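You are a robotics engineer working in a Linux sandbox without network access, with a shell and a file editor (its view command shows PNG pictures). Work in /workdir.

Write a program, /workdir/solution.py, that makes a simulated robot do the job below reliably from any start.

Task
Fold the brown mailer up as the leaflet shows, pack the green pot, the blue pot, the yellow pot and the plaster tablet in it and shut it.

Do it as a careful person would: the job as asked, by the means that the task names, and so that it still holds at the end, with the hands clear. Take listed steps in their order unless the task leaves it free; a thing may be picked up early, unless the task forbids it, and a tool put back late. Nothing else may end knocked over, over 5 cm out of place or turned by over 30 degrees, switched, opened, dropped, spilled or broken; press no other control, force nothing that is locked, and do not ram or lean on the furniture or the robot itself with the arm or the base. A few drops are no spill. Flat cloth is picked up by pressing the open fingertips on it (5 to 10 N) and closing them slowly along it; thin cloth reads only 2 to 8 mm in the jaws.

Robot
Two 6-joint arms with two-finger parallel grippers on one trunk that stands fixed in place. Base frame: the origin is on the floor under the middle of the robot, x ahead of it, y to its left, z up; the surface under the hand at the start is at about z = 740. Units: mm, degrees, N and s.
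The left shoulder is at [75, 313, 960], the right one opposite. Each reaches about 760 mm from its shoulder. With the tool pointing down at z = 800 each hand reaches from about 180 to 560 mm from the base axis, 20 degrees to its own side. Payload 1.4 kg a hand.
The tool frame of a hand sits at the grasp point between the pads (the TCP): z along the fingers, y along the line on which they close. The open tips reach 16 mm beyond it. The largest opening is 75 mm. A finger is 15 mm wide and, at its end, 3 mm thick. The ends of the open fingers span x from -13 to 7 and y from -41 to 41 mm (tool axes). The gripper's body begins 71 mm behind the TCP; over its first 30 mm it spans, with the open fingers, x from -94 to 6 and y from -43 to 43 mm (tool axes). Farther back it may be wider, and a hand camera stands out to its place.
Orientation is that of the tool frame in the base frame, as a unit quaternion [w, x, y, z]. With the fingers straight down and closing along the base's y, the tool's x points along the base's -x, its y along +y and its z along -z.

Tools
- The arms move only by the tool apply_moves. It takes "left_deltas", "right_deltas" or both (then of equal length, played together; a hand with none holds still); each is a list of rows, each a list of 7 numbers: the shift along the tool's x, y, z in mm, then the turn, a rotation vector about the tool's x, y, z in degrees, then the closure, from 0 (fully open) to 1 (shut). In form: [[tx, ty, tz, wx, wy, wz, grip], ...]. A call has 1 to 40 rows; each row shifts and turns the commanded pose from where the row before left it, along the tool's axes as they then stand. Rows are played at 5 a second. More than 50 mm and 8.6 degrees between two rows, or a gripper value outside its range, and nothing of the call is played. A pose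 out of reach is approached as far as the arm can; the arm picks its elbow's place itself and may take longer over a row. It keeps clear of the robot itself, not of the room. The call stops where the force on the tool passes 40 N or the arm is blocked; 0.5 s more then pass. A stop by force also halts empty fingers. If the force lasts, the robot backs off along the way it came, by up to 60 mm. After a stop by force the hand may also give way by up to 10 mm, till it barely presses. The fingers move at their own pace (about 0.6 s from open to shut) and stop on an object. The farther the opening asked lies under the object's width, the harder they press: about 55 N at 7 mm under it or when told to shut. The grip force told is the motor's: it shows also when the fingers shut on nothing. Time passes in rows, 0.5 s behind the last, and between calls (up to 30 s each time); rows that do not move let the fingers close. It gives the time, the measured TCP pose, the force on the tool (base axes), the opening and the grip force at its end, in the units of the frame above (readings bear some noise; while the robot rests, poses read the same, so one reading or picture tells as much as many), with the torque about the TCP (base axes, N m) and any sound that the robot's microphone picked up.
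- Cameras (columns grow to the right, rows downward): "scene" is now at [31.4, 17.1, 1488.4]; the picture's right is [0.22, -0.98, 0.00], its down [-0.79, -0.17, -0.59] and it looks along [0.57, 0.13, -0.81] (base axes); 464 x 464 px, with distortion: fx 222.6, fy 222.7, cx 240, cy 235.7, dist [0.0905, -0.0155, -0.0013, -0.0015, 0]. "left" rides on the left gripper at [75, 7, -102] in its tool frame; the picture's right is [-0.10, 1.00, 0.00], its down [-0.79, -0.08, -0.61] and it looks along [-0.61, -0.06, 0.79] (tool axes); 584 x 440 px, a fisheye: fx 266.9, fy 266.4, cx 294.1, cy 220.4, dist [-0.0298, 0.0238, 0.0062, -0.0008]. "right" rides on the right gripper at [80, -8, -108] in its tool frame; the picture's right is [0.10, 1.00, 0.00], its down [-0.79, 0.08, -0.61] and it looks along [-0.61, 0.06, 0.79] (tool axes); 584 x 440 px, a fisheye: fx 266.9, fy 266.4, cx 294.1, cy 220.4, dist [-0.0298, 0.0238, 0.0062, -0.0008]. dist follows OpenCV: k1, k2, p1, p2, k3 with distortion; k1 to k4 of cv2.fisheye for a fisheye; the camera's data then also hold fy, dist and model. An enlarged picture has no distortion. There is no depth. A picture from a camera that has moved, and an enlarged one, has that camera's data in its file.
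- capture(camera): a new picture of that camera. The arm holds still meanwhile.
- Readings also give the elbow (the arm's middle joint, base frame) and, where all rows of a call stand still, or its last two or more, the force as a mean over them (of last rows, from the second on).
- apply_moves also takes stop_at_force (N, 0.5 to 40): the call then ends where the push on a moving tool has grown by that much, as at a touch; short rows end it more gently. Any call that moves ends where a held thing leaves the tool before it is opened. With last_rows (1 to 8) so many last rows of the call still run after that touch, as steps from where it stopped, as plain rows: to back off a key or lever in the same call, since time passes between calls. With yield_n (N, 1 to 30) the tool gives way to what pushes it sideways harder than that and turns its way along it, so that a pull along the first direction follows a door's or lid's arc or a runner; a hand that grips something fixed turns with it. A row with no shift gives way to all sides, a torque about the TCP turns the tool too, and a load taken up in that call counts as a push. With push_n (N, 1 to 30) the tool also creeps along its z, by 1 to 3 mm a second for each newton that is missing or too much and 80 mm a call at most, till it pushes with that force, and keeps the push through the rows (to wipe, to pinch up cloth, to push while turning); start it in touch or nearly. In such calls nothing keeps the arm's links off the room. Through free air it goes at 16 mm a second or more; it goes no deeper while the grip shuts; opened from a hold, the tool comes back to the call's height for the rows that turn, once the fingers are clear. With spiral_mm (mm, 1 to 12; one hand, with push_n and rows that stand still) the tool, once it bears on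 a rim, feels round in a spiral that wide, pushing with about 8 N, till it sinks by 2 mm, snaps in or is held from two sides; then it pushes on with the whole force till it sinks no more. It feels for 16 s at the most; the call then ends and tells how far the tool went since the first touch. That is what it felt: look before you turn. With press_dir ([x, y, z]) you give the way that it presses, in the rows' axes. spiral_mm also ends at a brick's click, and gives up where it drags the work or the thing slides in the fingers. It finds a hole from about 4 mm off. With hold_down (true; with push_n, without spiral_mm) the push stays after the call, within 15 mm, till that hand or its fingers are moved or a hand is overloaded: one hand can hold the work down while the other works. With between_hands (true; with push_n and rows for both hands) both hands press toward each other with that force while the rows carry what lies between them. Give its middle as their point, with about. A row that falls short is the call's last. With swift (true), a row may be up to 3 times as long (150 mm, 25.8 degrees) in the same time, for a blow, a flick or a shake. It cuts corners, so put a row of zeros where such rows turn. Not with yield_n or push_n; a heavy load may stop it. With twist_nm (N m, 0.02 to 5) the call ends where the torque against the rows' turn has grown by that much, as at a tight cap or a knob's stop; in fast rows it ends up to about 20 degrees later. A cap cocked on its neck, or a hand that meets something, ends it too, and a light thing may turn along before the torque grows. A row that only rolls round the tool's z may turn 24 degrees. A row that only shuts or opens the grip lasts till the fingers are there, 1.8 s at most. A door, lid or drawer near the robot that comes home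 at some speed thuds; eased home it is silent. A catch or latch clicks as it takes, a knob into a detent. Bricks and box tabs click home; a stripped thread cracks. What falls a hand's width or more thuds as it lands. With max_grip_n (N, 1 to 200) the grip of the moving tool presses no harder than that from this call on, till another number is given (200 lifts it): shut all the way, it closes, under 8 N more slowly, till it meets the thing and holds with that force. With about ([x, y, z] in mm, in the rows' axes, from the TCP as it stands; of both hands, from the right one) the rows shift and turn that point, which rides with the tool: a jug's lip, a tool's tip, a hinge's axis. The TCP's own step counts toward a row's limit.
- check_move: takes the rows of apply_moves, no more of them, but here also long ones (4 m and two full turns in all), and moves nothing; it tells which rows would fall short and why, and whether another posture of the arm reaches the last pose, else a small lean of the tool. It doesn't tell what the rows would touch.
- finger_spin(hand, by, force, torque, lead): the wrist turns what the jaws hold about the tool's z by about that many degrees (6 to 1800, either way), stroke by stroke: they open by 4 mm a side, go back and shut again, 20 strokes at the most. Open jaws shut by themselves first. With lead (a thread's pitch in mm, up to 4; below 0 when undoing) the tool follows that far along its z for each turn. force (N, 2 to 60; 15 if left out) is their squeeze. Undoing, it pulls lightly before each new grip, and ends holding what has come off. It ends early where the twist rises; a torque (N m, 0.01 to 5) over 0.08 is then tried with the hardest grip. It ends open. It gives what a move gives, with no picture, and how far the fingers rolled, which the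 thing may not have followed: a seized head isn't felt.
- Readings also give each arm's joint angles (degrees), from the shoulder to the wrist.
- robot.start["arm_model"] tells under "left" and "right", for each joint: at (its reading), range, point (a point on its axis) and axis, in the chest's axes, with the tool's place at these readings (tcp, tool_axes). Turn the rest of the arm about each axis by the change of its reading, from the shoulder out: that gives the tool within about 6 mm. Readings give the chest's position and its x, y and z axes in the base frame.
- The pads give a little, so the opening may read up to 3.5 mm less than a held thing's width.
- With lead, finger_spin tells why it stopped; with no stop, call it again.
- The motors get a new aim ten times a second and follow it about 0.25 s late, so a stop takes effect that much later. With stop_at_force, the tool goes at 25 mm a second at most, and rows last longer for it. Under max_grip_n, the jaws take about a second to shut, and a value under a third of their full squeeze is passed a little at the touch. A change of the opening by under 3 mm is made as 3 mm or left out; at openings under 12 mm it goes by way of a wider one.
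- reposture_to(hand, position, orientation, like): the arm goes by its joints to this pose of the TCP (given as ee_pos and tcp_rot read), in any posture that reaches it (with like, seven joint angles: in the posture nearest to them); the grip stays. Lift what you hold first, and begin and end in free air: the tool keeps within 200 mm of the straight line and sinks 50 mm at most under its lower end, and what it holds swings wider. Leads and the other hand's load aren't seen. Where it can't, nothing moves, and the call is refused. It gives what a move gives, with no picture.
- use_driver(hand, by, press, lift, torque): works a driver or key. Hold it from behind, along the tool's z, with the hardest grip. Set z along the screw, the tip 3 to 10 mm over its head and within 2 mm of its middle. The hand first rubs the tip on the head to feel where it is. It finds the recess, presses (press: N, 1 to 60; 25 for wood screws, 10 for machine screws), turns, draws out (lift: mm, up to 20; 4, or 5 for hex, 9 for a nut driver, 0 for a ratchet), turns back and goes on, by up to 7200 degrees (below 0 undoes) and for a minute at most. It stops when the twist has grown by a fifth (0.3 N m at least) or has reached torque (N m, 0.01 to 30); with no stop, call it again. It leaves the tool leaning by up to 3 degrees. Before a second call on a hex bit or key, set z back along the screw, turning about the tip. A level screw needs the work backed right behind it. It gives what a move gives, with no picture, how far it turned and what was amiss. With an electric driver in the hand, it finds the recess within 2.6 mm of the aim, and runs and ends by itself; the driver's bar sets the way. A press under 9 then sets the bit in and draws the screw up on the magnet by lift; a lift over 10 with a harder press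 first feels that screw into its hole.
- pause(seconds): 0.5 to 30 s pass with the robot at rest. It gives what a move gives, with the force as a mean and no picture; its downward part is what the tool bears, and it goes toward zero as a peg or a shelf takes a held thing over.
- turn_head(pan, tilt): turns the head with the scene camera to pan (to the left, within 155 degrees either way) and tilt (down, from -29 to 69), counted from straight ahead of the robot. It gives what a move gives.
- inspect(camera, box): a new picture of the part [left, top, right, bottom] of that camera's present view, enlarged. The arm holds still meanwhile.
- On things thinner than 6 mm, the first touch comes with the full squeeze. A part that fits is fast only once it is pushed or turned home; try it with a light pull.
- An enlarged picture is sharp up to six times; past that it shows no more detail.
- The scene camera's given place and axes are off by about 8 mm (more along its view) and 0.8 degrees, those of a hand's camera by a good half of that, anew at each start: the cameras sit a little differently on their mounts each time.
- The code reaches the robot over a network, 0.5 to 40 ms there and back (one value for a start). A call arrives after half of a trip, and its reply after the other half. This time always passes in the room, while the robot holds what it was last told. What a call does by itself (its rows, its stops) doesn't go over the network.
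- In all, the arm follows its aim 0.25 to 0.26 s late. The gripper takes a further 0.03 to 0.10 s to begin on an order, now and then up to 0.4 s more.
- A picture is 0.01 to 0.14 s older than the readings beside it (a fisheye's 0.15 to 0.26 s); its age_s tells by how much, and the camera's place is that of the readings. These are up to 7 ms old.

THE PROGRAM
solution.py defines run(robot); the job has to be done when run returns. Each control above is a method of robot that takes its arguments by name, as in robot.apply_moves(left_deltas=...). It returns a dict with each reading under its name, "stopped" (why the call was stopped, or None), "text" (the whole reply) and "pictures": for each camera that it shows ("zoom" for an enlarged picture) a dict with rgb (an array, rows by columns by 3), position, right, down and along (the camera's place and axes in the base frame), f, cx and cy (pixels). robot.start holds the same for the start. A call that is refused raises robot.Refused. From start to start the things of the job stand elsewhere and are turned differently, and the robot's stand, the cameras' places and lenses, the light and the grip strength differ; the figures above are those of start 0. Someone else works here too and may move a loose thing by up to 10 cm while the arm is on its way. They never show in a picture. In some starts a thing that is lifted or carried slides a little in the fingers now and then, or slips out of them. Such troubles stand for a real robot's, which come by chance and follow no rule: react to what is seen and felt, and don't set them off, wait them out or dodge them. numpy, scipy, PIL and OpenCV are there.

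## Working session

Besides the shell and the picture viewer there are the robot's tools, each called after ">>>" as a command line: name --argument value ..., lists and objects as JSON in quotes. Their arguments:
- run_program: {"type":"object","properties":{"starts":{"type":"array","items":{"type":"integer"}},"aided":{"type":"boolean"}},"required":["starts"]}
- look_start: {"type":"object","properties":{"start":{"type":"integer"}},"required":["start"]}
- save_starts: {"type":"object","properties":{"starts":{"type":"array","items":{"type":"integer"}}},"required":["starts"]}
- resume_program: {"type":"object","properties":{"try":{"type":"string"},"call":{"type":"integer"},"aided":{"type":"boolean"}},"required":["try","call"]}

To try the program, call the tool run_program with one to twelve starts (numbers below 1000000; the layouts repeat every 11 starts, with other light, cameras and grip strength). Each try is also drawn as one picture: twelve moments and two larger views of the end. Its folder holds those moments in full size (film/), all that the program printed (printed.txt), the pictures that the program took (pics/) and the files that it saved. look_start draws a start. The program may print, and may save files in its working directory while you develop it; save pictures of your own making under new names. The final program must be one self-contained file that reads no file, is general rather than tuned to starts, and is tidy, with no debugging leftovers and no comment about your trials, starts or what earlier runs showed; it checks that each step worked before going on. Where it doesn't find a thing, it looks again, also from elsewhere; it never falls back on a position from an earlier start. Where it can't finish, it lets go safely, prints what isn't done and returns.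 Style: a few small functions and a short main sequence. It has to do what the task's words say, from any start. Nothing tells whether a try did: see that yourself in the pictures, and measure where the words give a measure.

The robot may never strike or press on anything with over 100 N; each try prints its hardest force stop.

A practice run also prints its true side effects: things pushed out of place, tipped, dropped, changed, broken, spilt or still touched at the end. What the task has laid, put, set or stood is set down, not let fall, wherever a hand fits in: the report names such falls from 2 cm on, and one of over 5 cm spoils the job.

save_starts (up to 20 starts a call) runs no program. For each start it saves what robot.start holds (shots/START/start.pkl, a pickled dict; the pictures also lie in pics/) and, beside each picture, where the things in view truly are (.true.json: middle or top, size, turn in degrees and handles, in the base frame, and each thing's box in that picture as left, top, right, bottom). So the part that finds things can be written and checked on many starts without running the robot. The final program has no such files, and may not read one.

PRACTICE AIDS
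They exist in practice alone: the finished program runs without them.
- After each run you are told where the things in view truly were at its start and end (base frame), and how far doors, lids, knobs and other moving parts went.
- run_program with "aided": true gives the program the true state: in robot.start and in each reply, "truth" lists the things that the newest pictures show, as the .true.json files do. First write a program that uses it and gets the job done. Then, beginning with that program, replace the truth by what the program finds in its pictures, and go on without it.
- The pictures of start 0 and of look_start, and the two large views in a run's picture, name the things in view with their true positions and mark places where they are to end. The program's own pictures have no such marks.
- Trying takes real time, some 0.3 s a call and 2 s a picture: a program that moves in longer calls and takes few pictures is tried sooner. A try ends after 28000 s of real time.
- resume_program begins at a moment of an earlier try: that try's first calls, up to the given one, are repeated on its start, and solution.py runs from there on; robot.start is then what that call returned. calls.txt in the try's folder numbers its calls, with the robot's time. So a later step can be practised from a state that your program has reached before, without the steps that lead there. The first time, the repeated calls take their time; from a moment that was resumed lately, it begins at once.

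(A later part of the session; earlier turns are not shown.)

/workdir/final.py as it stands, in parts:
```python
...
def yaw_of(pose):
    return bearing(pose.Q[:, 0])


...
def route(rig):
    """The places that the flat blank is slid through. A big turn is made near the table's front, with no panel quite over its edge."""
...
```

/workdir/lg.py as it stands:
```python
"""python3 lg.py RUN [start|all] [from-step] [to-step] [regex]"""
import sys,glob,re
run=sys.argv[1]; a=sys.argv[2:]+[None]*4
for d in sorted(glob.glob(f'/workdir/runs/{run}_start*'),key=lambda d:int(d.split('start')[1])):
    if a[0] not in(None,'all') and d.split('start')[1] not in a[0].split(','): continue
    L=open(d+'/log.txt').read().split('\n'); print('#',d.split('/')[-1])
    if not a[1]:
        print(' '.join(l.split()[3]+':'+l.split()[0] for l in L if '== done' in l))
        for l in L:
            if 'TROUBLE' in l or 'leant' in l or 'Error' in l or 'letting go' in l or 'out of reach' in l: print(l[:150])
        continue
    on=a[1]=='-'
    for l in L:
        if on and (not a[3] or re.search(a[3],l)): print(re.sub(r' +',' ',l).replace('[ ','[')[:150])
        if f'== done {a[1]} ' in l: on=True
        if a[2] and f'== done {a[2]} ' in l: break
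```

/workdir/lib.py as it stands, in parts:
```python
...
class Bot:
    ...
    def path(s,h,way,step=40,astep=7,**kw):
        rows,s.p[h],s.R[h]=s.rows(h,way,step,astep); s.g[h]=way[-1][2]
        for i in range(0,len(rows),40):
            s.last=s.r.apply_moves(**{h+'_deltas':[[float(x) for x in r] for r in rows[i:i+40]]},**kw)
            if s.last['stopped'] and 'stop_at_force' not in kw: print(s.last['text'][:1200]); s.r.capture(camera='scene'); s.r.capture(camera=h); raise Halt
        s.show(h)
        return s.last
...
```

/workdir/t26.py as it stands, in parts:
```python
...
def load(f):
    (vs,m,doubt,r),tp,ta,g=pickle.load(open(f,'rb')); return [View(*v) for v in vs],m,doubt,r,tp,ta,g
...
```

```bash
cd /workdir && python3 lg.py 083 35,37,38,39,41,43,44,45,53 wing shut 'fold_flap 1(45|5)|leave_wing|lower_lid|look shut|look fold_flap' | sed -E 's/ (F|B)[0-9]+(\?|\/[0-9]+)? / /g; s/ [LR](fe|be|out|top|in)[0-9]+(\?|\/[0-9]+)?//g; s/^[0-9]+@[0-9]+ //; s/ R[a-z]*[0-9]*$//' | awk '/^#/{n=0} {n++; if(n==1||n>4&&n<23) print}' | cut -c1-110
```

```text
# 083_start35
. fold_flap 145 r [36 -2 149] off [-3 12 8] w44.0 F 11 flap76
. fold_flap 145 r [37 -6 139] off [-4 14 12] w40.9 F 9 flap90
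. fold_flap 145 r [38 -9 132] off [-5 18 15] w40.6 F 11 flap99
look fold_flap r q0.94 [383 31 -92] err [0.9 2.2 -0.2] B95/91 lid4/9 flap98 Lwing165 
. leave_wing 104 l [215 10 150] off [-2 0 0] w44.6 F 4 lid17 flap96 Lwing100
look shut l q0.79 [388 31 -94] err [3.4 0.1 -0.4] B100/92 lid6/17 flap91/96 Lwing96/100
. lower_lid 178 r [40 -3 118] off [-3 -11 8] w34.1 F 7 lid27 flap108
. lower_lid 178 r [38 11 117] off [1 -21 -1] w34.1 F 7 flap112
. lower_lid 178 r [35 9 114] off [4 -10 -6] w31.9 F 5 flap128
. lower_lid 178 r [32 -10 105] off [5 0 -6] w32.9 F 6 lid33
look lower_lid r q0.79 [401 31 -91] err [3. 2.1 -0.2] B94 lid51/33 flap100/129 Lwing94? 
. lower_lid 178 r [30 -28 90] off [7 -2 -4] w32.9 F 4 lid43
. lower_lid 178 r [29 -32 77] off [8 -3 -4] w32.9 F 8 lid52
. lower_lid 178 r [27 -33 66] off [9 -5 -9] w34.4 F 6 lid65 flap124
. lower_lid 178 r [26 -32 61] off [9 -7 -10] w34.4 F 6 lid71 flap122
look lower_lid r q0.96 [402 30 -91] err [-0.4 -0.5 -0.2] B93 lid70 flap128/122 Lwing94? 
. lower_lid 184 l [215 -4 148] off [-1 0 1] w44.6 F 1 flap119
. lower_lid 184 r [35 -18 69] off [-2 12 14] w32.9 F 1 
# 083_start37
. fold_flap 145 r [36 1 150] off [-1 8 5] w43.8 F 9 flap78
. fold_flap 145 r [36 -1 141] off [-1 11 9] w40.8 F 9 flap89
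. fold_flap 145 r [36 -4 136] off [-2 14 11] w40.8 F 10 flap100
look fold_flap r q0.95 [418 34 -92] err [2.3 0.5 0.2] B93 lid5 flap96/100 Lwing165/168
. fold_flap 152 r [39 -4 132] off [-2 14 12] w40.8 F 9 flap104
look fold_flap r q0.96 [417 34 -92] err [1.9 0.5 1.2] B93 lid5 flap100/104 Lwing165/168
. leave_wing 104 l [215 10 150] off [-1 1 4] w45.2 F 7 lid12 flap106 Lwing101
look shut l q0.69 [413 33 -93] err [-1.7 -0. 0.6] B94 lid9/12 flap96/106 Lwing98
. lower_lid 178 r [37 0 122] off [0 -2 4] w34.5 F 10 flap118
. lower_lid 178 r [36 5 121] off [2 -10 1] w34.2 F 7 lid16
. lower_lid 178 r [34 -1 114] off [4 -12 0] w34.2 F 9 lid25
. lower_lid 178 r [31 -10 101] off [3 -7 0] w34.2 F 8 lid36
look lower_lid r q0.72 [428 36 -92] err [4.4 -0. 0.1] B93 lid32/36 flap115 Lwing102?/
. lower_lid 178 r [32 -23 84] off [4 -5 -5] w34.5 F 7 lid52
. lower_lid 178 r [31 -29 77] off [4 -3 -9] w34.8 F 6 lid60
. lower_lid 178 r [31 -33 70] off [4 -2 -9] w34.8 F 5 lid64 flap116
. lower_lid 178 r [31 -34 62] off [5 -3 -8] w34.5 F 8 lid70 flap113
look lower_lid r q0.92 [434 38 -90] err [0.9 0.9 0.4] B93 lid67 flap120/113 Lwing102?
# 083_start38
. fold_flap 145 r [37 -3 151] off [-3 14 5] w43.7 F 10 flap74
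. fold_flap 145 r [38 -8 142] off [-4 18 9] w40.6 F 9 flap86
. fold_flap 145 r [39 -12 135] off [-5 22 12] w40.6 F 12 flap97
look fold_flap r q0.74 [386 -23 -92] err [-0.4 2.3 -0.1] B93 lid4/8 flap94 Lwing161/167
. fold_flap 152 r [42 -8 131] off [-6 21 8] w40.6 F 11 flap115
look fold_flap r q0.62 [384 -23 -92] err [-2.4 1.8 0.8] B93 lid5/8 flap109/114 Lwing161/166 
. leave_wing 104 l [215 10 150] off [-1 0 -1] w44.8 F 2 lid12
look shut l q0.82 [389 -26 -93] err [-0. 0.1 0.4] B94 lid8/12 flap113 Lwing99?
. lower_lid 178 r [41 -7 121] off [-6 5 2] w34.2 F 4 lid14 flap123
. lower_lid 178 r [41 -3 122] off [-4 1 -1] w33.6 F 6 flap126
. lower_lid 178 r [40 -12 115] off [-4 3 -1] w33.6 F 7 lid20
. lower_lid 178 r [39 -25 101] off [-4 5 2] w34.2 F 7 lid30
look lower_lid r q0.82 [388 -23 -94] err [-0.4 4.3 -0. ] B92 lid28 flap126 Lwing103?
. lower_lid 178 r [39 -35 83] off [-1 2 -1] w34.2 F 8 lid49 flap122
. lower_lid 178 r [37 -37 73] off [2 -4 -9] w34.2 F 7 lid65 flap115
. lower_lid 178 r [33 -33 70] off [6 -8 -13] w33.9 F 5 lid71
. lower_lid 178 r [30 -30 65] off [5 -4 -8] w33.6 F 6 
look lower_lid r q0.87 [398 -21 -94] err [0.4 2.5 -0.5] B93 lid80/68 flap121/112 Lwing103?
# 083_start39
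. fold_flap 145 r [34 1 150] off [1 12 7] w43.8 F 9 flap74
. fold_flap 145 r [34 -3 140] off [2 15 11] w40.6 F 10 flap89
. fold_flap 145 r [33 -7 134] off [2 18 13] w40.6 F 10 flap99
look fold_flap r q0.92 [382 -7 -90] err [2.6 1.1 0. ] B95/91 lid2/7 flap96/99 Lwing164/167
. fold_flap 152 r [34 -8 130] off [1 7 0] w40.8 F 6 flap118
look fold_flap r q0.91 [381 -8 -91] err [1.4 -0.1 0.4] B94 lid3/6 flap118 Lwing164/168
. fold_flap 152 l [74 37 97] off [3 -1 -5] w8.1 F 6 flap114
. fold_flap 152 r [33 -5 136] off [2 3 -4] w41.1 F 2 
. fold_flap 152 r [33 -5 136] off [2 3 -4] w41.1 F 2 
look fold_flap r q0.88 [383 -5 -91] err [2.9 2.2 0.5] B93 lid3 flap113 Lwing164/168
. fold_flap 152 r [35 -6 140] off [2 2 -8] w41.3 F 6 flap111
look fold_flap r q0.90 [382 -5 -91] err [2.3 2.4 0.2] B93 lid3 flap111 Lwing164/168 
. fold_flap 152 r [36 -5 143] off [3 1 -9] w41.1 F 1 flap108
look fold_flap r q0.85 [382 -5 -91] err [3.2 2.8 -0. ] B94 lid3 flap109 Lwing164/168
. leave_wing 104 l [215 10 150] off [0 -2 -3] w44.6 F 5 Lwing99
look shut l q0.82 [378 -8 -92] err [-1.4 -0.4 -0.5] B94 lid4 flap102/107 Lwing98
. lower_lid 178 r [34 -4 120] off [2 3 4] w34.5 F 8 lid12 flap120
. lower_lid 178 r [34 -1 120] off [2 2 1] w31.6 F 6 flap128
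# 083_start41
. fold_flap 145 r [34 3 151] off [1 7 4] w43.9 F 11 flap77
. fold_flap 145 r [34 1 143] off [1 8 6] w40.7 F 8 flap87
. fold_flap 145 r [34 0 139] off [0 10 7] w40.7 F 9 flap97
look fold_flap r q0.80 [376 33 -94] err [0.1 1.5 -0.1] B92 lid5 flap95 Lwing164/170
. fold_flap 152 r [37 4 136] off [-1 11 7] w40.7 F 9 flap106
look fold_flap r q0.79 [375 33 -94] err [-0.5 1.3 -0.1] B91 lid7 flap104 Lwing164/170
. leave_wing 104 l [215 10 150] off [-3 2 1] w44.7 F 3 lid13 flap108 Lwing102
look shut l q0.70 [374 30 -95] err [-2. -1.2 -0.5] B93 lid11 flap105/108 Lwing100
. lower_lid 178 r [35 4 126] off [1 -2 1] w34.0 F 7 flap118
. lower_lid 178 l [216 9 152] off [-1 0 -2] w44.7 F 10 
. lower_lid 178 r [34 5 124] off [1 -6 1] w33.4 F 9 
. lower_lid 178 r [34 5 124] off [1 -6 1] w33.4 F 9 
. lower_lid 178 r [34 -5 114] off [2 -6 1] w33.4 F 7 lid24
. lower_lid 178 r [34 -16 100] off [2 -7 0] w33.6 F 7 lid36
look lower_lid r q0.91 [379 30 -95] err [3.2 -1.2 -0.8] B92 lid35 flap118 Lwing100?
. lower_lid 178 r [33 -24 84] off [3 -5 -6] w33.6 F 5 lid54 flap115
. lower_lid 178 r [32 -29 77] off [3 -4 -9] w33.8 F 5 lid60
. lower_lid 178 r [32 -31 70] off [5 -5 -9] w33.6 F 4 lid66 flap110
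# 083_start43
. fold_flap 145 r [37 3 151] off [-3 9 5] w43.7 F 11 lid8 flap75
. fold_flap 145 r [38 0 143] off [-4 11 8] w40.7 F 9 flap88
. fold_flap 145 r [38 -2 138] off [-4 13 9] w40.7 F 10 flap98
look fold_flap r q0.93 [378 -38 -92] err [2.1 0.9 0. ] B94 lid4/8 flap96 Lwing164
. fold_flap 152 r [40 -2 133] off [-5 13 9] w40.7 F 9 flap107
look fold_flap r q0.95 [378 -38 -92] err [1.6 0.8 0. ] B94 lid5/8 flap106 Lwing164
. leave_wing 104 l [215 10 150] off [-1 -1 -1] w44.8 F 7 lid12 Lwing96
look shut l q0.82 [378 -38 -94] err [0.1 1.2 -0.2] B95/92 lid7/12 flap108 Lwing95
. lower_lid 178 r [40 1 124] off [-3 -6 1] w34.0 F 7 lid19 flap115
. lower_lid 178 r [38 8 123] off [-1 -10 1] w34.0 F 8 flap121
. lower_lid 178 r [37 -1 114] off [-1 -3 0] w33.3 F 6 lid17 flap129
. lower_lid 178 r [36 -18 101] off [-1 3 2] w33.7 F 7 lid27
look lower_lid r q0.69 [380 -37 -94] err [1.7 2.1 -0.4] B90 lid46/28 flap101/129 Lwing96 
. lower_lid 178 r [36 -32 82] off [-1 1 -1] w33.7 F 6 lid48 flap125
. lower_lid 178 r [36 -35 73] off [0 -3 -5] w33.7 F 6 lid60 flap120
. lower_lid 178 r [35 -34 66] off [2 -5 -8] w33.7 F 6 lid68 flap117
. lower_lid 178 r [33 -32 61] off [3 -5 -6] w34.0 F 6 
look lower_lid r q0.94 [385 -36 -93] err [1.3 2.3 0. ] B93 lid67 flap121/116 Lwing97
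# 083_start44
. fold_flap 145 r [38 1 150] off [-4 10 8] w43.9 F 10 flap74
. fold_flap 145 r [39 -2 140] off [-6 13 14] w40.8 F 10 flap85
. fold_flap 145 r [40 -5 132] off [-7 16 16] w40.8 F 11 flap99
look fold_flap r q0.85 [381 36 -92] err [-0.2 2.2 -0.4] B93 lid5/8 flap97 Lwing163/168 
. leave_wing 104 l [215 10 150] off [0 -1 0] w45.2 F 4 lid14 Lwing101
look shut l q0.79 [381 34 -93] err [-0.4 0.2 0.1] B95/91 lid8/14 flap91/98 Lwing99
. lower_lid 178 r [42 -1 117] off [-7 -2 8] w34.3 F 9 flap118
. lower_lid 178 r [42 4 116] off [-5 -10 5] w32.6 F 6 lid21
. lower_lid 178 r [40 -1 110] off [-3 -14 2] w32.6 F 8 lid30
. lower_lid 178 r [39 -9 98] off [-2 -9 -2] w32.6 F 7 lid41
look lower_lid r q0.86 [396 34 -93] err [3.8 -0.2 -0.6] B93 lid38/42 flap117 Lwing104?
. lower_lid 178 r [38 -21 85] off [0 -6 -5] w33.0 F 6 lid53
. lower_lid 178 r [35 -28 77] off [1 -4 -7] w33.0 F 5 lid60
. lower_lid 178 r [34 -31 69] off [2 -5 -10] w34.0 F 4 lid68 flap110
. lower_lid 178 r [33 -31 63] off [4 -3 -6] w34.0 F 8 
look lower_lid r q0.85 [407 35 -91] err [0.3 2.5 -0.6] B94 lid85/69 flap116/108 Lwing104?
. lower_lid 184 r [35 -18 69] off [1 9 0] w49.6 F 5 lid76 flap100
# 083_start45
. fold_flap 145 r [34 3 151] off [1 7 4] w43.9 F 12 flap77
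. fold_flap 145 r [34 1 143] off [1 9 9] w40.7 F 11 flap86
. fold_flap 145 r [34 -1 136] off [1 12 11] w40.7 F 11 flap99
look fold_flap r q0.91 [386 30 -92] err [0.2 1.6 -0.1] B94/91 lid4/9 flap97 Lwing162/168
. leave_wing 104 l [215 10 150] off [-1 -1 1] w44.7 F 3 lid12 Lwing100
look shut l q0.61 [393 29 -93] err [6.9 0.4 -0.4] B97/91 lid6/14 flap91/98 Lwing97/100
. lower_lid 178 r [34 2 122] off [2 -7 8] w34.0 F 7 flap113
. lower_lid 178 l [215 3 150] off [0 -1 1] w44.7 F 9 lid18 flap117
. lower_lid 178 r [33 9 118] off [2 -9 1] w33.2 F 9 
. lower_lid 178 r [33 9 118] off [2 -9 1] w33.2 F 9 
. lower_lid 178 r [33 -1 113] off [1 -8 -6] w32.3 F 8 lid32 flap120
. lower_lid 178 r [34 -14 105] off [0 -2 -5] w31.9 F 6 lid37
look lower_lid r q0.86 [405 31 -91] err [1.6 0.8 -0.6] B94 lid33/37 flap115/119 Lwing104?
. lower_lid 178 r [35 -28 89] off [4 -7 -6] w33.0 F 8 lid49
. lower_lid 178 r [32 -28 79] off [6 -6 -9] w33.2 F 7 lid59 flap118
. lower_lid 178 r [30 -30 71] off [9 -8 -13] w33.2 F 6 lid68 flap114
. lower_lid 178 r [27 -29 65] off [9 -6 -10] w36.5 F 5 flap110
look lower_lid r q0.75 [412 33 -89] err [-1.4 1.1 -0.4] B94 lid82/70 flap123/111 Lwing104? 
# 083_start53
. fold_flap 145 r [39 6 151] off [-7 5 6] w43.9 F 11 flap76
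. fold_flap 145 r [41 4 142] off [-8 7 10] w40.8 F 10 flap87
. fold_flap 145 r [43 2 135] off [-10 9 12] w40.6 F 10 flap99
look fold_flap r q0.80 [372 32 -94] err [1.2 -0.8 0.9] B94 lid2/6 flap97 Lwing163/168
. leave_wing 104 l [215 10 150] off [0 0 3] w45.1 F 4 lid9 Lwing101
look shut l q0.76 [371 32 -95] err [0.5 -0.6 0.5] B94 lid6/9 flap93/99 Lwing99
. lower_lid 178 r [45 6 121] off [-7 -7 6] w34.3 F 8 lid13 flap118
. lower_lid 178 l [214 9 151] off [0 -1 0] w45.1 F 4 lid18
. lower_lid 178 r [42 9 119] off [-5 -14 5] w32.3 F 10 
. lower_lid 178 r [42 9 119] off [-5 -14 5] w32.3 F 10 
. lower_lid 178 r [41 3 110] off [-3 -13 2] w32.5 F 6 lid28
. lower_lid 178 r [39 -9 98] off [-3 2 2] w32.6 F 5 flap134
look lower_lid r q0.64 [383 31 -95] err [5.1 -1.5 0.1] B92 lid47/29 flap131 Lwing98?/
. lower_lid 178 r [38 -30 82] off [-3 3 1] w32.6 F 7 lid41
. lower_lid 178 r [38 -37 71] off [-3 5 2] w33.0 F 5 lid50
. lower_lid 178 r [38 -40 60] off [-2 2 0] w34.2 F 6 lid62 flap127
. lower_lid 178 r [37 -39 53] off [0 0 0] w36.9 F 7 lid69 flap122
look lower_lid r q0.82 [381 29 -95] err [3.2 -2.2 -0.1] B93 lid67 flap125 Lwing100?
```

```bash
cd /workdir && python3 lg.py 083 51 clear walls | cut -c1-130 | head -70; cat dryall.sh; ls *.py | tr '\n' ' '
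```

```text
# 083_start51
75@124 look raise_walls - q0.95 [472 65 136] err [-0.2 0.1 0. ] 
76@124 look lay_square - q0.95 [472 65 136] err [-0.4 0. -0. ] 
77@127 . slide 264 l [-161 -65 55] off [2 2 -1] w0.0 F 2 
78@130 . slide 264 r [-106 204 55] off [1 0 -2] w0.0 F 5 
79@132 . slide 265 l [-161 -65 -3] off [2 3 4] w0.0 F 6 
79@132 . slide 265 r [-106 204 -3] off [2 -1 3] w0.0 F 4 
80@133 . slide 267 l [-146 -51 -2] off [-8 -4 3] w0.0 F 6 
80@133 . slide 267 r [-89 191 -3] off [-7 6 3] w0.0 F 10 
81@134 . slide 267 l [-146 -46 -2] off [-8 -8 4] w0.0 F 7 
81@134 . slide 267 r [-90 195 -3] off [-7 2 4] w0.0 F 7 
82@135 . slide 267 l [-145 -42 -2] off [-6 -9 5] w0.0 F 4 
82@135 . slide 267 r [-91 200 -3] off [-8 -2 4] w0.0 F 8 
83@136 . slide 267 l [-144 -37 -2] off [-7 -12 3] w0.0 F 4 
83@136 . slide 267 r [-92 204 -2] off [-6 -5 3] w0.0 F 4 
84@137 . slide 267 l [-150 -13 -2] off [0 -19 4] w0.0 F 7 
84@137 . slide 267 r [-135 169 -2] off [3 10 3] w0.0 F 2 
85@138 . slide 267 l [-147 15 1] off [-8 -14 2] w0.0 F 6 
85@138 . slide 267 r [-171 126 -3] off [12 29 4] w0.0 F 14 
86@140 . slide 267 l [-135 44 -1] off [-27 -8 3] w0.0 F 10 
86@140 . slide 267 r [-200 79 6] off [26 56 -4] w0.0 F 8 
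87@142 . slide 273 l [-162 -74 58] off [0 0 1] w0.0 F 3 
87@142 . slide 273 r [-33 217 58] off [0 0 -3] w0.0 F 3 
88@142 look lay_square - q0.92 [460 63 166] err [0. -0.8 -0.3] 
88@142 TROUBLE walls the mailer lies out of reach
89@142 PRINT ('raising the front and back walls: the mailer lies out of reach',)
91@145 . withdraw 179 l [-153 -55 178] off [-2 -1 -1] w23.9 F 3 
92@148 . withdraw 180 l [-247 -285 200] off [-2 0 -1] w75.0 F 4 
94@152 . withdraw 179 r [-71 213 169] off [1 1 -2] w23.9 F 8 
95@155 . withdraw 180 r [51 490 200] off [1 0 -1] w74.8 F 4 
96@155 look measure_anew - q0.94 [460 63 166] err [0.2 -0.7 -0.2] 
97@155 look raise_walls - q0.94 [460 63 166] err [0.1 -0.7 -0.3] 
98@155 look lay_square - q0.94 [460 63 166] err [0.1 -0.7 -0.2] 
98@155 TROUBLE walls the mailer lies out of reach
99@155 PRINT ('raising the front and back walls: the mailer lies out of reach',)
102@157 look measure_anew - q0.94 [460 63 166] err [0.1 -0.7 -0.2] 
103@157 look raise_walls - q0.94 [460 63 166] err [0.1 -0.7 -0.3] 
104@157 look lay_square - q0.94 [460 63 166] err [-0. -0.7 -0.2] 
104@157 TROUBLE walls the mailer lies out of reach
105@157 PRINT ('raising the front and back walls: the mailer lies out of reach',)
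108@159 look measure_anew - q0.94 [460 63 166] err [0. -0.7 -0.2] 

for a in "$@"; do python3 dry2.py $a 2>&1 | cut -c1-180 | tail -8; done
build.py clear.py dev.py dry.py dry2.py exp_front.py final.py hook.py kin.py lg.py lib.py main_dev.py model.py mont.py rect.py s2.py showlog.py solution.py steps.py t1.py t10.py t11.py t12.py t13.py t14.py t15.py t16.py t17.py t18.py t19.py t2.py t20.py t21.py t22.py t23.py t24.py t25.py t26.py t27.py t28.py t29.py t3.py t30.py t31.py t32.py t33.py t34.py t35.py t4.py t5.py t6.py t7.py t8.py t9.py x29.py x30.py x_lift.py 
```

```bash
cd /workdir && python3 lg.py 083 36,40,43,47 clear walls 'look lay_square|look raise' | cut -c1-90; sed -n 1,60p src/b_card.py
```

```text
# 083_start43
84@138 look raise_walls - q0.98 [554 -7 62] err [-0.2 -0. 0. ] 
85@138 look lay_square - q0.98 [554 -7 62] err [-0.2 0.1 0. ] 
101@161 look lay_square - q0.97 [430 -27 3] err [0.2 0.7 -0.1] 
124@195 look lay_square - q0.98* [467 -77 -49] err [-0.1 0.5 0.3] 
139@223 look lay_square - q0.99 [400 14 -102] err [-0.4 0.7 0.2] 
# 083_start47
102@173 look raise_walls - q0.96 [544 140 94] err [-0.1 0.1 0. ] 
103@173 look lay_square - q0.96 [544 140 94] err [-0.2 0.1 0. ] 
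122@198 look lay_square - q0.96* [472 110 120] err [-0.4 1. 0.2] 
137@226 look lay_square - q0.93 [478 85 155] err [0.1 0.7 0.3] 
149@239 look lay_square - q0.97 [485 91 176] err [-0.5 1.2 0.3] 
169@269 look lay_square - q0.97* [487 101 -141] err [-0.3 1. 0.2] 
183@293 look lay_square - q0.98* [459 78 -125] err [-0.2 0.5 0.1] 
195@314 look lay_square - q0.98 [434 45 -105] err [-0.9 0.5 -0.2] 
from a_geom import *

# ---------------------------------------------------------------- the mailer
# Its frame: origin on the table under the middle of the base, u to the right, v towards the lid, z up.

def both_sides(points):
    return points + [(-u, v) for u, v in points[::-1]]


def make_panels():
    """name: (parent, a point of the hinge, the way out from the hinge, outline in the flat blank)"""
    panels = {
        'base': (None, (0, 0), (0, 0), both_sides([(103.3, -49.2), (103.3, 49)])),
        'front': ('base', (0, -49.2), (0, -1), both_sides([(2, -89), (8, -92), (11, -100), (99.7, -100), (99.7, -49.2)])),
        'back': ('base', (0, 49), (0, 1), both_sides([(99.7, 49), (99.7, 100.3)])),
        'lid': ('back', (0, 100.3), (0, 1), both_sides([(91.7, 100.3), (91.7, 194.4)])),
        'flap': ('lid', (0, 194.4), (0, 1), both_sides([(87, 194.4), (87, 219), (84, 230), (77, 237), (67, 240)]))}
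    ear = [(99.7, 51), (140, 51), (144.5, 55), (144.5, 82), (120, 97), (99.7, 98)]
    for h, s in SIGN.items():
        for name, parent, u, outline in (
                ('front ear', 'front', 99.7, [(u, -v) for u, v in ear]),
                ('back ear', 'back', 99.7, ear),
                ('outer', 'base', 103.3, [(103.3, -50), (154.5, -50), (154.5, 50), (103.3, 50)]),
                ('top', h + ' outer', 154.5, [(154.5, -46), (161.2, -46), (161.2, 46), (154.5, 46)]),
                ('inner', h + ' top', 161.2, [(161.2, -46), (210, -43.5), (210, -10), (212.5, -10),
                                              (212.5, 10), (210, 10), (210, 43.5), (161.2, 46)]),
                ('wing', 'lid', 91.7, [(91.7, 103), (107, 109), (119, 119), (128, 132), (133, 146), (133, 174), (91.7, 189)])):
            panels[f'{h} {name}'] = (parent, (s * u, 0), (s, 0), [(s * a, b) for a, b in outline])
    return panels


PANELS = make_panels()
NAMES = list(PANELS)
HINGES = NAMES[1:]
MIDDLE = vec(0, 45, 0)            # of the flat blank
HINGE_POINT = np.array([(*PANELS[n][1], 0) for n in HINGES])
HINGE_AXIS = np.cross([(*PANELS[n][2], 0) for n in HINGES], Z)
RIM, FOLD, DARK = range(3)        # kinds of edge: card against the room, card against card, a finger's
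OUTLINES = [np.c_[p[3], np.zeros(len(p[3]))] for p in PANELS.values()]


def make_tables():
    """Which hinges move each panel, a map of the flat blank, and samples of the panels' edges."""
    chain, chart, edges = np.eye(len(NAMES)), np.full((400, 480), 255, np.uint8), []
    for k, (parent, _, _, _) in enumerate(PANELS.values()):
        if parent:
            chain[k] += chain[NAMES.index(parent)]
        P = OUTLINES[k]
        cv2.fillPoly(chart, [np.int32((P[:, :2] + (240, 130)) * 8)], k, shift=3)
        sense = np.sign(np.cross(P, np.roll(P, -1, 0))[:, 2].sum())
        for a, b in zip(P, np.roll(P, -1, 0)):
            n = round(np.linalg.norm(b - a) / 5)
            edges += [(k, *(a + (b - a) * (i + .5) / n), *(sense * unit(b - a))) for i in range(n)]
    edges = np.array(edges)
    return chain, chart, edges[:, 0].astype(int), edges[:, 1:4], edges[:, 4:]


CHAIN, CHART, EDGE_PANEL, EDGE_POINT, EDGE_WAY = make_tables()
```

```bash
cd /workdir && python3 lg.py 083 47 clear walls 'slide|lay_square' | cut -c1-90 | sed -E 's/^[0-9]+@[0-9]+ //; s/\. slide //; s/ w0.0//' | awk '/look/{print; next} {if (NR%2) {a=$0} else {a=$0}; printf "%s%s", $0, (/ r \[/ ? "\n" : "   | ")}'; python3 - <<'E'
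import pickle,sys
sys.path.insert(0,'/workdir'); import hook
from hook import *
rig,n,name=pickle.load(open('runs/083_start51/state_clear.pkl','rb'))
print(rig.table.front,rig.table.left)
for p in route(rig): print(np.round([*p.p[:2],yaw_of(p)]),np.round(p(MIDDLE)[:2]))
E
```

```text
# 083_start47   | look lay_square - q0.96 [544 140 94] err [-0.2 0.1 0. ] 
264 l [-161 -65 55] off [1 -2 1] F 2    | 264 r [-161 65 55] off [5 -1 1] F 3 
265 l [-161 -65 -3] off [1 -1 7] F 6    | 265 r [-161 65 -3] off [5 1 5] F 4 
267 l [-147 -50 1] off [-5 -8 4] F 9    | 267 r [-147 50 -1] off [-9 15 4] F 6 
267 l [-117 -40 2] off [-7 -7 4] F 4    | 267 r [-176 61 0] off [4 0 5] F 3 
267 l [-87 -30 2] off [-2 -5 5] F 2    | 267 r [-206 71 1] off [5 -1 5] F 1 
267 l [-58 -19 4] off [-1 -4 3] F 3    | 267 r [-235 82 2] off [3 -4 6] F 8 
267 l [-74 21 4] off [0 -4 2] F 3    | 267 r [-233 66 5] off [4 -4 3] F 2 
267 l [-84 64 2] off [1 -11 3] F 7    | 267 r [-225 51 4] off [3 0 2] F 6 
267 l [-89 109 1] off [2 -11 3] F 6    | 267 r [-213 38 2] off [-2 4 2] F 12 
267 l [-85 128 1] off [1 -9 3] F 7    | 267 r [-198 2 1] off [0 2 4] F 9 
267 l [-76 146 0] off [1 -9 4] F 4    | 267 r [-179 -31 2] off [1 -4 5] F 20 
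267 l [-60 162 0] off [-1 -9 4] F 6    | 267 r [-157 -59 4] off [2 -4 5] F 3 
267 l [-40 185 -1] off [-1 -11 4] F 6    | 267 r [-132 -73 5] off [1 -1 3] F 9 
271 l [-37 192 0] off [0 -11 4] F 4    | 271 r [-130 -69 5] off [1 -4 2] F 5 
273 l [-143 -48 60] off [2 -3 1] F 3    | 273 r [-146 48 62] off [-1 1 -5] F 9 
look lay_square - q0.96* [472 110 120] err [-0.4 1. 0.2] 
262 l [-342 14 201] off [1 1 1] w74.7 F 3    | 262 r [-352 413 198] off [2 1 4] w75.0 F 6 
264 l [-161 -65 55] off [2 -2 -4] F 4    | 264 r [-106 204 55] off [4 0 -1] F 3 
265 l [-161 -65 -3] off [1 1 5] F 5    | 265 r [-106 204 -3] off [4 -1 3] F 5 
267 l [-147 -51 -1] off [-8 -10 4] F 3    | 267 r [-89 191 -3] off [-10 10 4] F 10 
267 l [-132 -49 0] off [-8 -6 2] F 7    | 267 r [-104 193 -3] off [0 8 3] F 6 
267 l [-117 -47 -1] off [-10 -7 3] F 8    | 267 r [-119 194 -3] off [1 6 3] F 3 
267 l [-102 -46 -1] off [-10 -6 3] F 10    | 267 r [-134 196 -3] off [0 5 3] F 2 
267 l [-114 -21 -1] off [1 -17 4] F 6    | 267 r [-164 170 -4] off [0 10 3] F 7 
267 l [-121 7 1] off [-3 -12 1] F 8    | 267 r [-189 140 -5] off [-3 9 4] F 3 
267 l [-121 36 0] off [-7 -10 2] F 5    | 267 r [-209 106 -5] off [-1 20 4] F 15 
267 l [-114 64 -1] off [-14 -14 3] F 6    | 267 r [-223 68 -2] off [6 47 1] F 5 
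273 l [-146 -71 57] off [-1 -1 0] F 5    | 273 r [-51 220 55] off [-2 1 -3] F 5 
look lay_square - q0.93 [478 85 155] err [0.1 0.7 0.3] 
264 l [-161 -65 55] off [-1 -2 -4] F 2    | 264 r [-106 204 55] off [-4 0 1] F 7 
265 l [-161 -65 -3] off [0 -3 5] F 7    | 265 r [-106 204 -3] off [-2 0 2] F 3 
267 l [-147 -51 -1] off [-13 -13 3] F 5    | 267 r [-89 191 -4] off [-15 8 4] F 8 
267 l [-143 -53 3] off [-9 -7 0] F 1    | 267 r [-93 188 -2] off [-5 5 2] F 9 
267 l [-139 -56 2] off [-7 -5 0] F 10    | 267 r [-97 185 -3] off [-5 2 3] F 5 
267 l [-135 -59 1] off [-11 -3 2] F 3    | 267 r [-101 183 -3] off [-3 3 3] F 6 
267 l [-145 -31 1] off [-2 -15 2] F 5    | 267 r [-132 161 -4] off [0 5 5] F 7 
267 l [-150 -1 2] off [-4 -9 1] F 7    | 267 r [-159 134 -3] off [-5 2 5] F 3 
271 l [-152 5 2] off [-4 -10 1] F 4    | 271 r [-160 134 -1] off [-5 0 3] F 4 
273 l [-150 -56 57] off [2 -3 0] F 3    | 273 r [-94 194 58] off [1 -1 -4] F 3 
look lay_square - q0.97 [485 91 176] err [-0.5 1.2 0.3] 
262 l [-215 -294 201] off [-2 -1 1] w75.0 F 3    | 262 r [159 504 202] off [2 0 4] w75.0 F 4 
264 l [161 -65 55] off [-2 3 1] F 7    | 264 r [106 204 55] off [3 -6 1] F 3 
265 l [161 -65 -3] off [-1 2 9] F 10    | 265 r [106 204 -3] off [3 -6 4] F 6 
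267 l [147 -51 3] off [9 -7 4] F 11    | 267 r [89 191 -2] off [19 6 3] F 9 
267 l [149 -51 4] off [8 -6 4] F 3    | 267 r [87 191 2] off [8 1 1] F 3 
267 l [150 -51 4] off [7 -6 3] F 7    | 267 r [85 191 1] off [8 1 0] F 11 
267 l [152 -51 4] off [5 -6 2] F 4    | 267 r [83 190 -1] off [9 2 2] F 6 
267 l [124 -82 3] off [9 -4 5] F 9    | 267 r [50 207 -1] off [11 1 2] F 7 
267 l [90 -106 5] off [9 -1 3] F 1    | 267 r [14 215 -1] off [8 0 2] F 9 
267 l [51 -122 5] off [4 -2 3] F 6    | 267 r [-23 214 -2] off [8 -1 3] F 10 
267 l [10 -125 5] off [3 -2 1] F 4    | 267 r [-60 208 -2] off [41 5 3] F 5 
267 l [-31 -120 3] off [7 -2 2] F 10    | 267 r [-93 194 10] off [4 -3 0] F 2 
267 l [-71 -105 3] off [8 -3 0] F 9    | 267 r [-122 172 7] off [2 0 -1] F 1 
271 l [-78 -101 1] off [14 -4 2] F 6    | 271 r [-123 171 3] off [-1 -3 3] F 13 
273 l [148 -45 57] off [3 0 0] F 2    | 273 r [84 193 62] off [-3 0 -1] F 4 
look lay_square - q0.97* [487 101 -141] err [-0.3 1. 0.2] 
262 l [35 -356 200] off [-2 -1 1] w74.8 F 4    | 262 r [468 266 202] off [-2 1 -1] w74.7 F 8 
264 l [161 -65 55] off [0 -1 -1] F 4    | 264 r [161 65 55] off [-1 -4 1] F 8 
265 l [161 -65 -3] off [0 1 6] F 5    | 265 r [161 65 -3] off [-2 -5 5] F 5 
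267 l [146 -51 0] off [6 -4 5] F 3    | 267 r [147 50 -1] off [9 4 3] F 12 
267 l [107 -79 1] off [6 2 5] F 4    | 267 r [159 81 0] off [0 -6 3] F 5 
267 l [61 -102 3] off [11 4 3] F 7    | 267 r [165 109 0] off [-3 -7 2] F 9 
267 l [12 -119 3] off [11 4 2] F 6    | 267 r [165 135 0] off [-2 -6 1] F 8 
271 l [0 -122 2] off [12 5 3] F 6    | 271 r [167 140 -1] off [-4 -10 2] F 5 
273 l [145 -49 60] off [3 0 -1] F 4    | 273 r [142 48 56] off [-3 -2 -4] F 4 
look lay_square - q0.98* [459 78 -125] err [-0.2 0.5 0.1] 
262 l [166 -324 199] off [-4 -5 3] w74.5 F 2    | 262 r [487 137 202] off [-1 -5 -2] w74.5 F 4 
264 l [161 -65 55] off [0 2 1] F 4    | 264 r [161 65 55] off [-3 -6 -1] F 6 
265 l [161 -65 -3] off [0 1 4] F 5    | 265 r [161 65 -3] off [-4 -4 4] F 5 
267 l [146 -50 -2] off [7 -7 4] F 10    | 267 r [147 51 -2] off [6 3 3] F 9 
267 l [126 -69 -1] off [15 4 4] F 10    | 267 r [153 66 -1] off [5 -2 3] F 2 
267 l [103 -86 0] off [14 1 2] F 11    | 267 r [158 80 -1] off [7 -2 2] F 3 
267 l [79 -102 -1] off [15 -1 2] F 6    | 267 r [161 94 -2] off [8 -2 2] F 13 
271 l [71 -106 -1] off [14 -1 3] F 7    | 271 r [160 102 -2] off [7 0 2] F 8 
273 l [154 -54 57] off [4 -1 0] F 4    | 273 r [155 55 55] off [0 2 -3] F 5 
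look lay_square - q0.98 [434 45 -105] err [-0.9 0.5 -0.2] 
310.0 315.0
[472.  65. 136.] [441.  32.]
[471.  63. 136.] [440.  30.]
[470.  61. 136.] [438.  28.]
[468.  59. 136.] [437.  26.]
[467.  57. 136.] [436.  24.]
[466.  55. 136.] [435.  23.]
[465.  53. 136.] [433.  21.]
[469.  56. 143.] [442.  21.]
[473.  59. 149.] [450.  21.]
[477.  62. 156.] [458.  21.]
[480.  64. 162.] [467.  21.]
[483.  65. 169.] [475.  21.]
[487.  65. 176.] [483.  21.]
[ 480.   66. -178.] [482.  21.]
[ 474.   65. -171.] [481.  21.]
[ 467.   64. -164.] [479.  21.]
[ 461.   62. -158.] [478.  21.]
[ 455.   60. -151.] [477.  21.]
[ 450.   57. -145.] [476.  21.]
[ 445.   52. -138.] [475.  19.]
[ 441.   46. -131.] [474.  17.]
[ 437.   40. -125.] [474.  15.]
[ 433.   34. -118.] [473.  13.]
[ 430.   27. -112.] [472.  11.]
[ 428.   21. -105.] [471.   9.]
```

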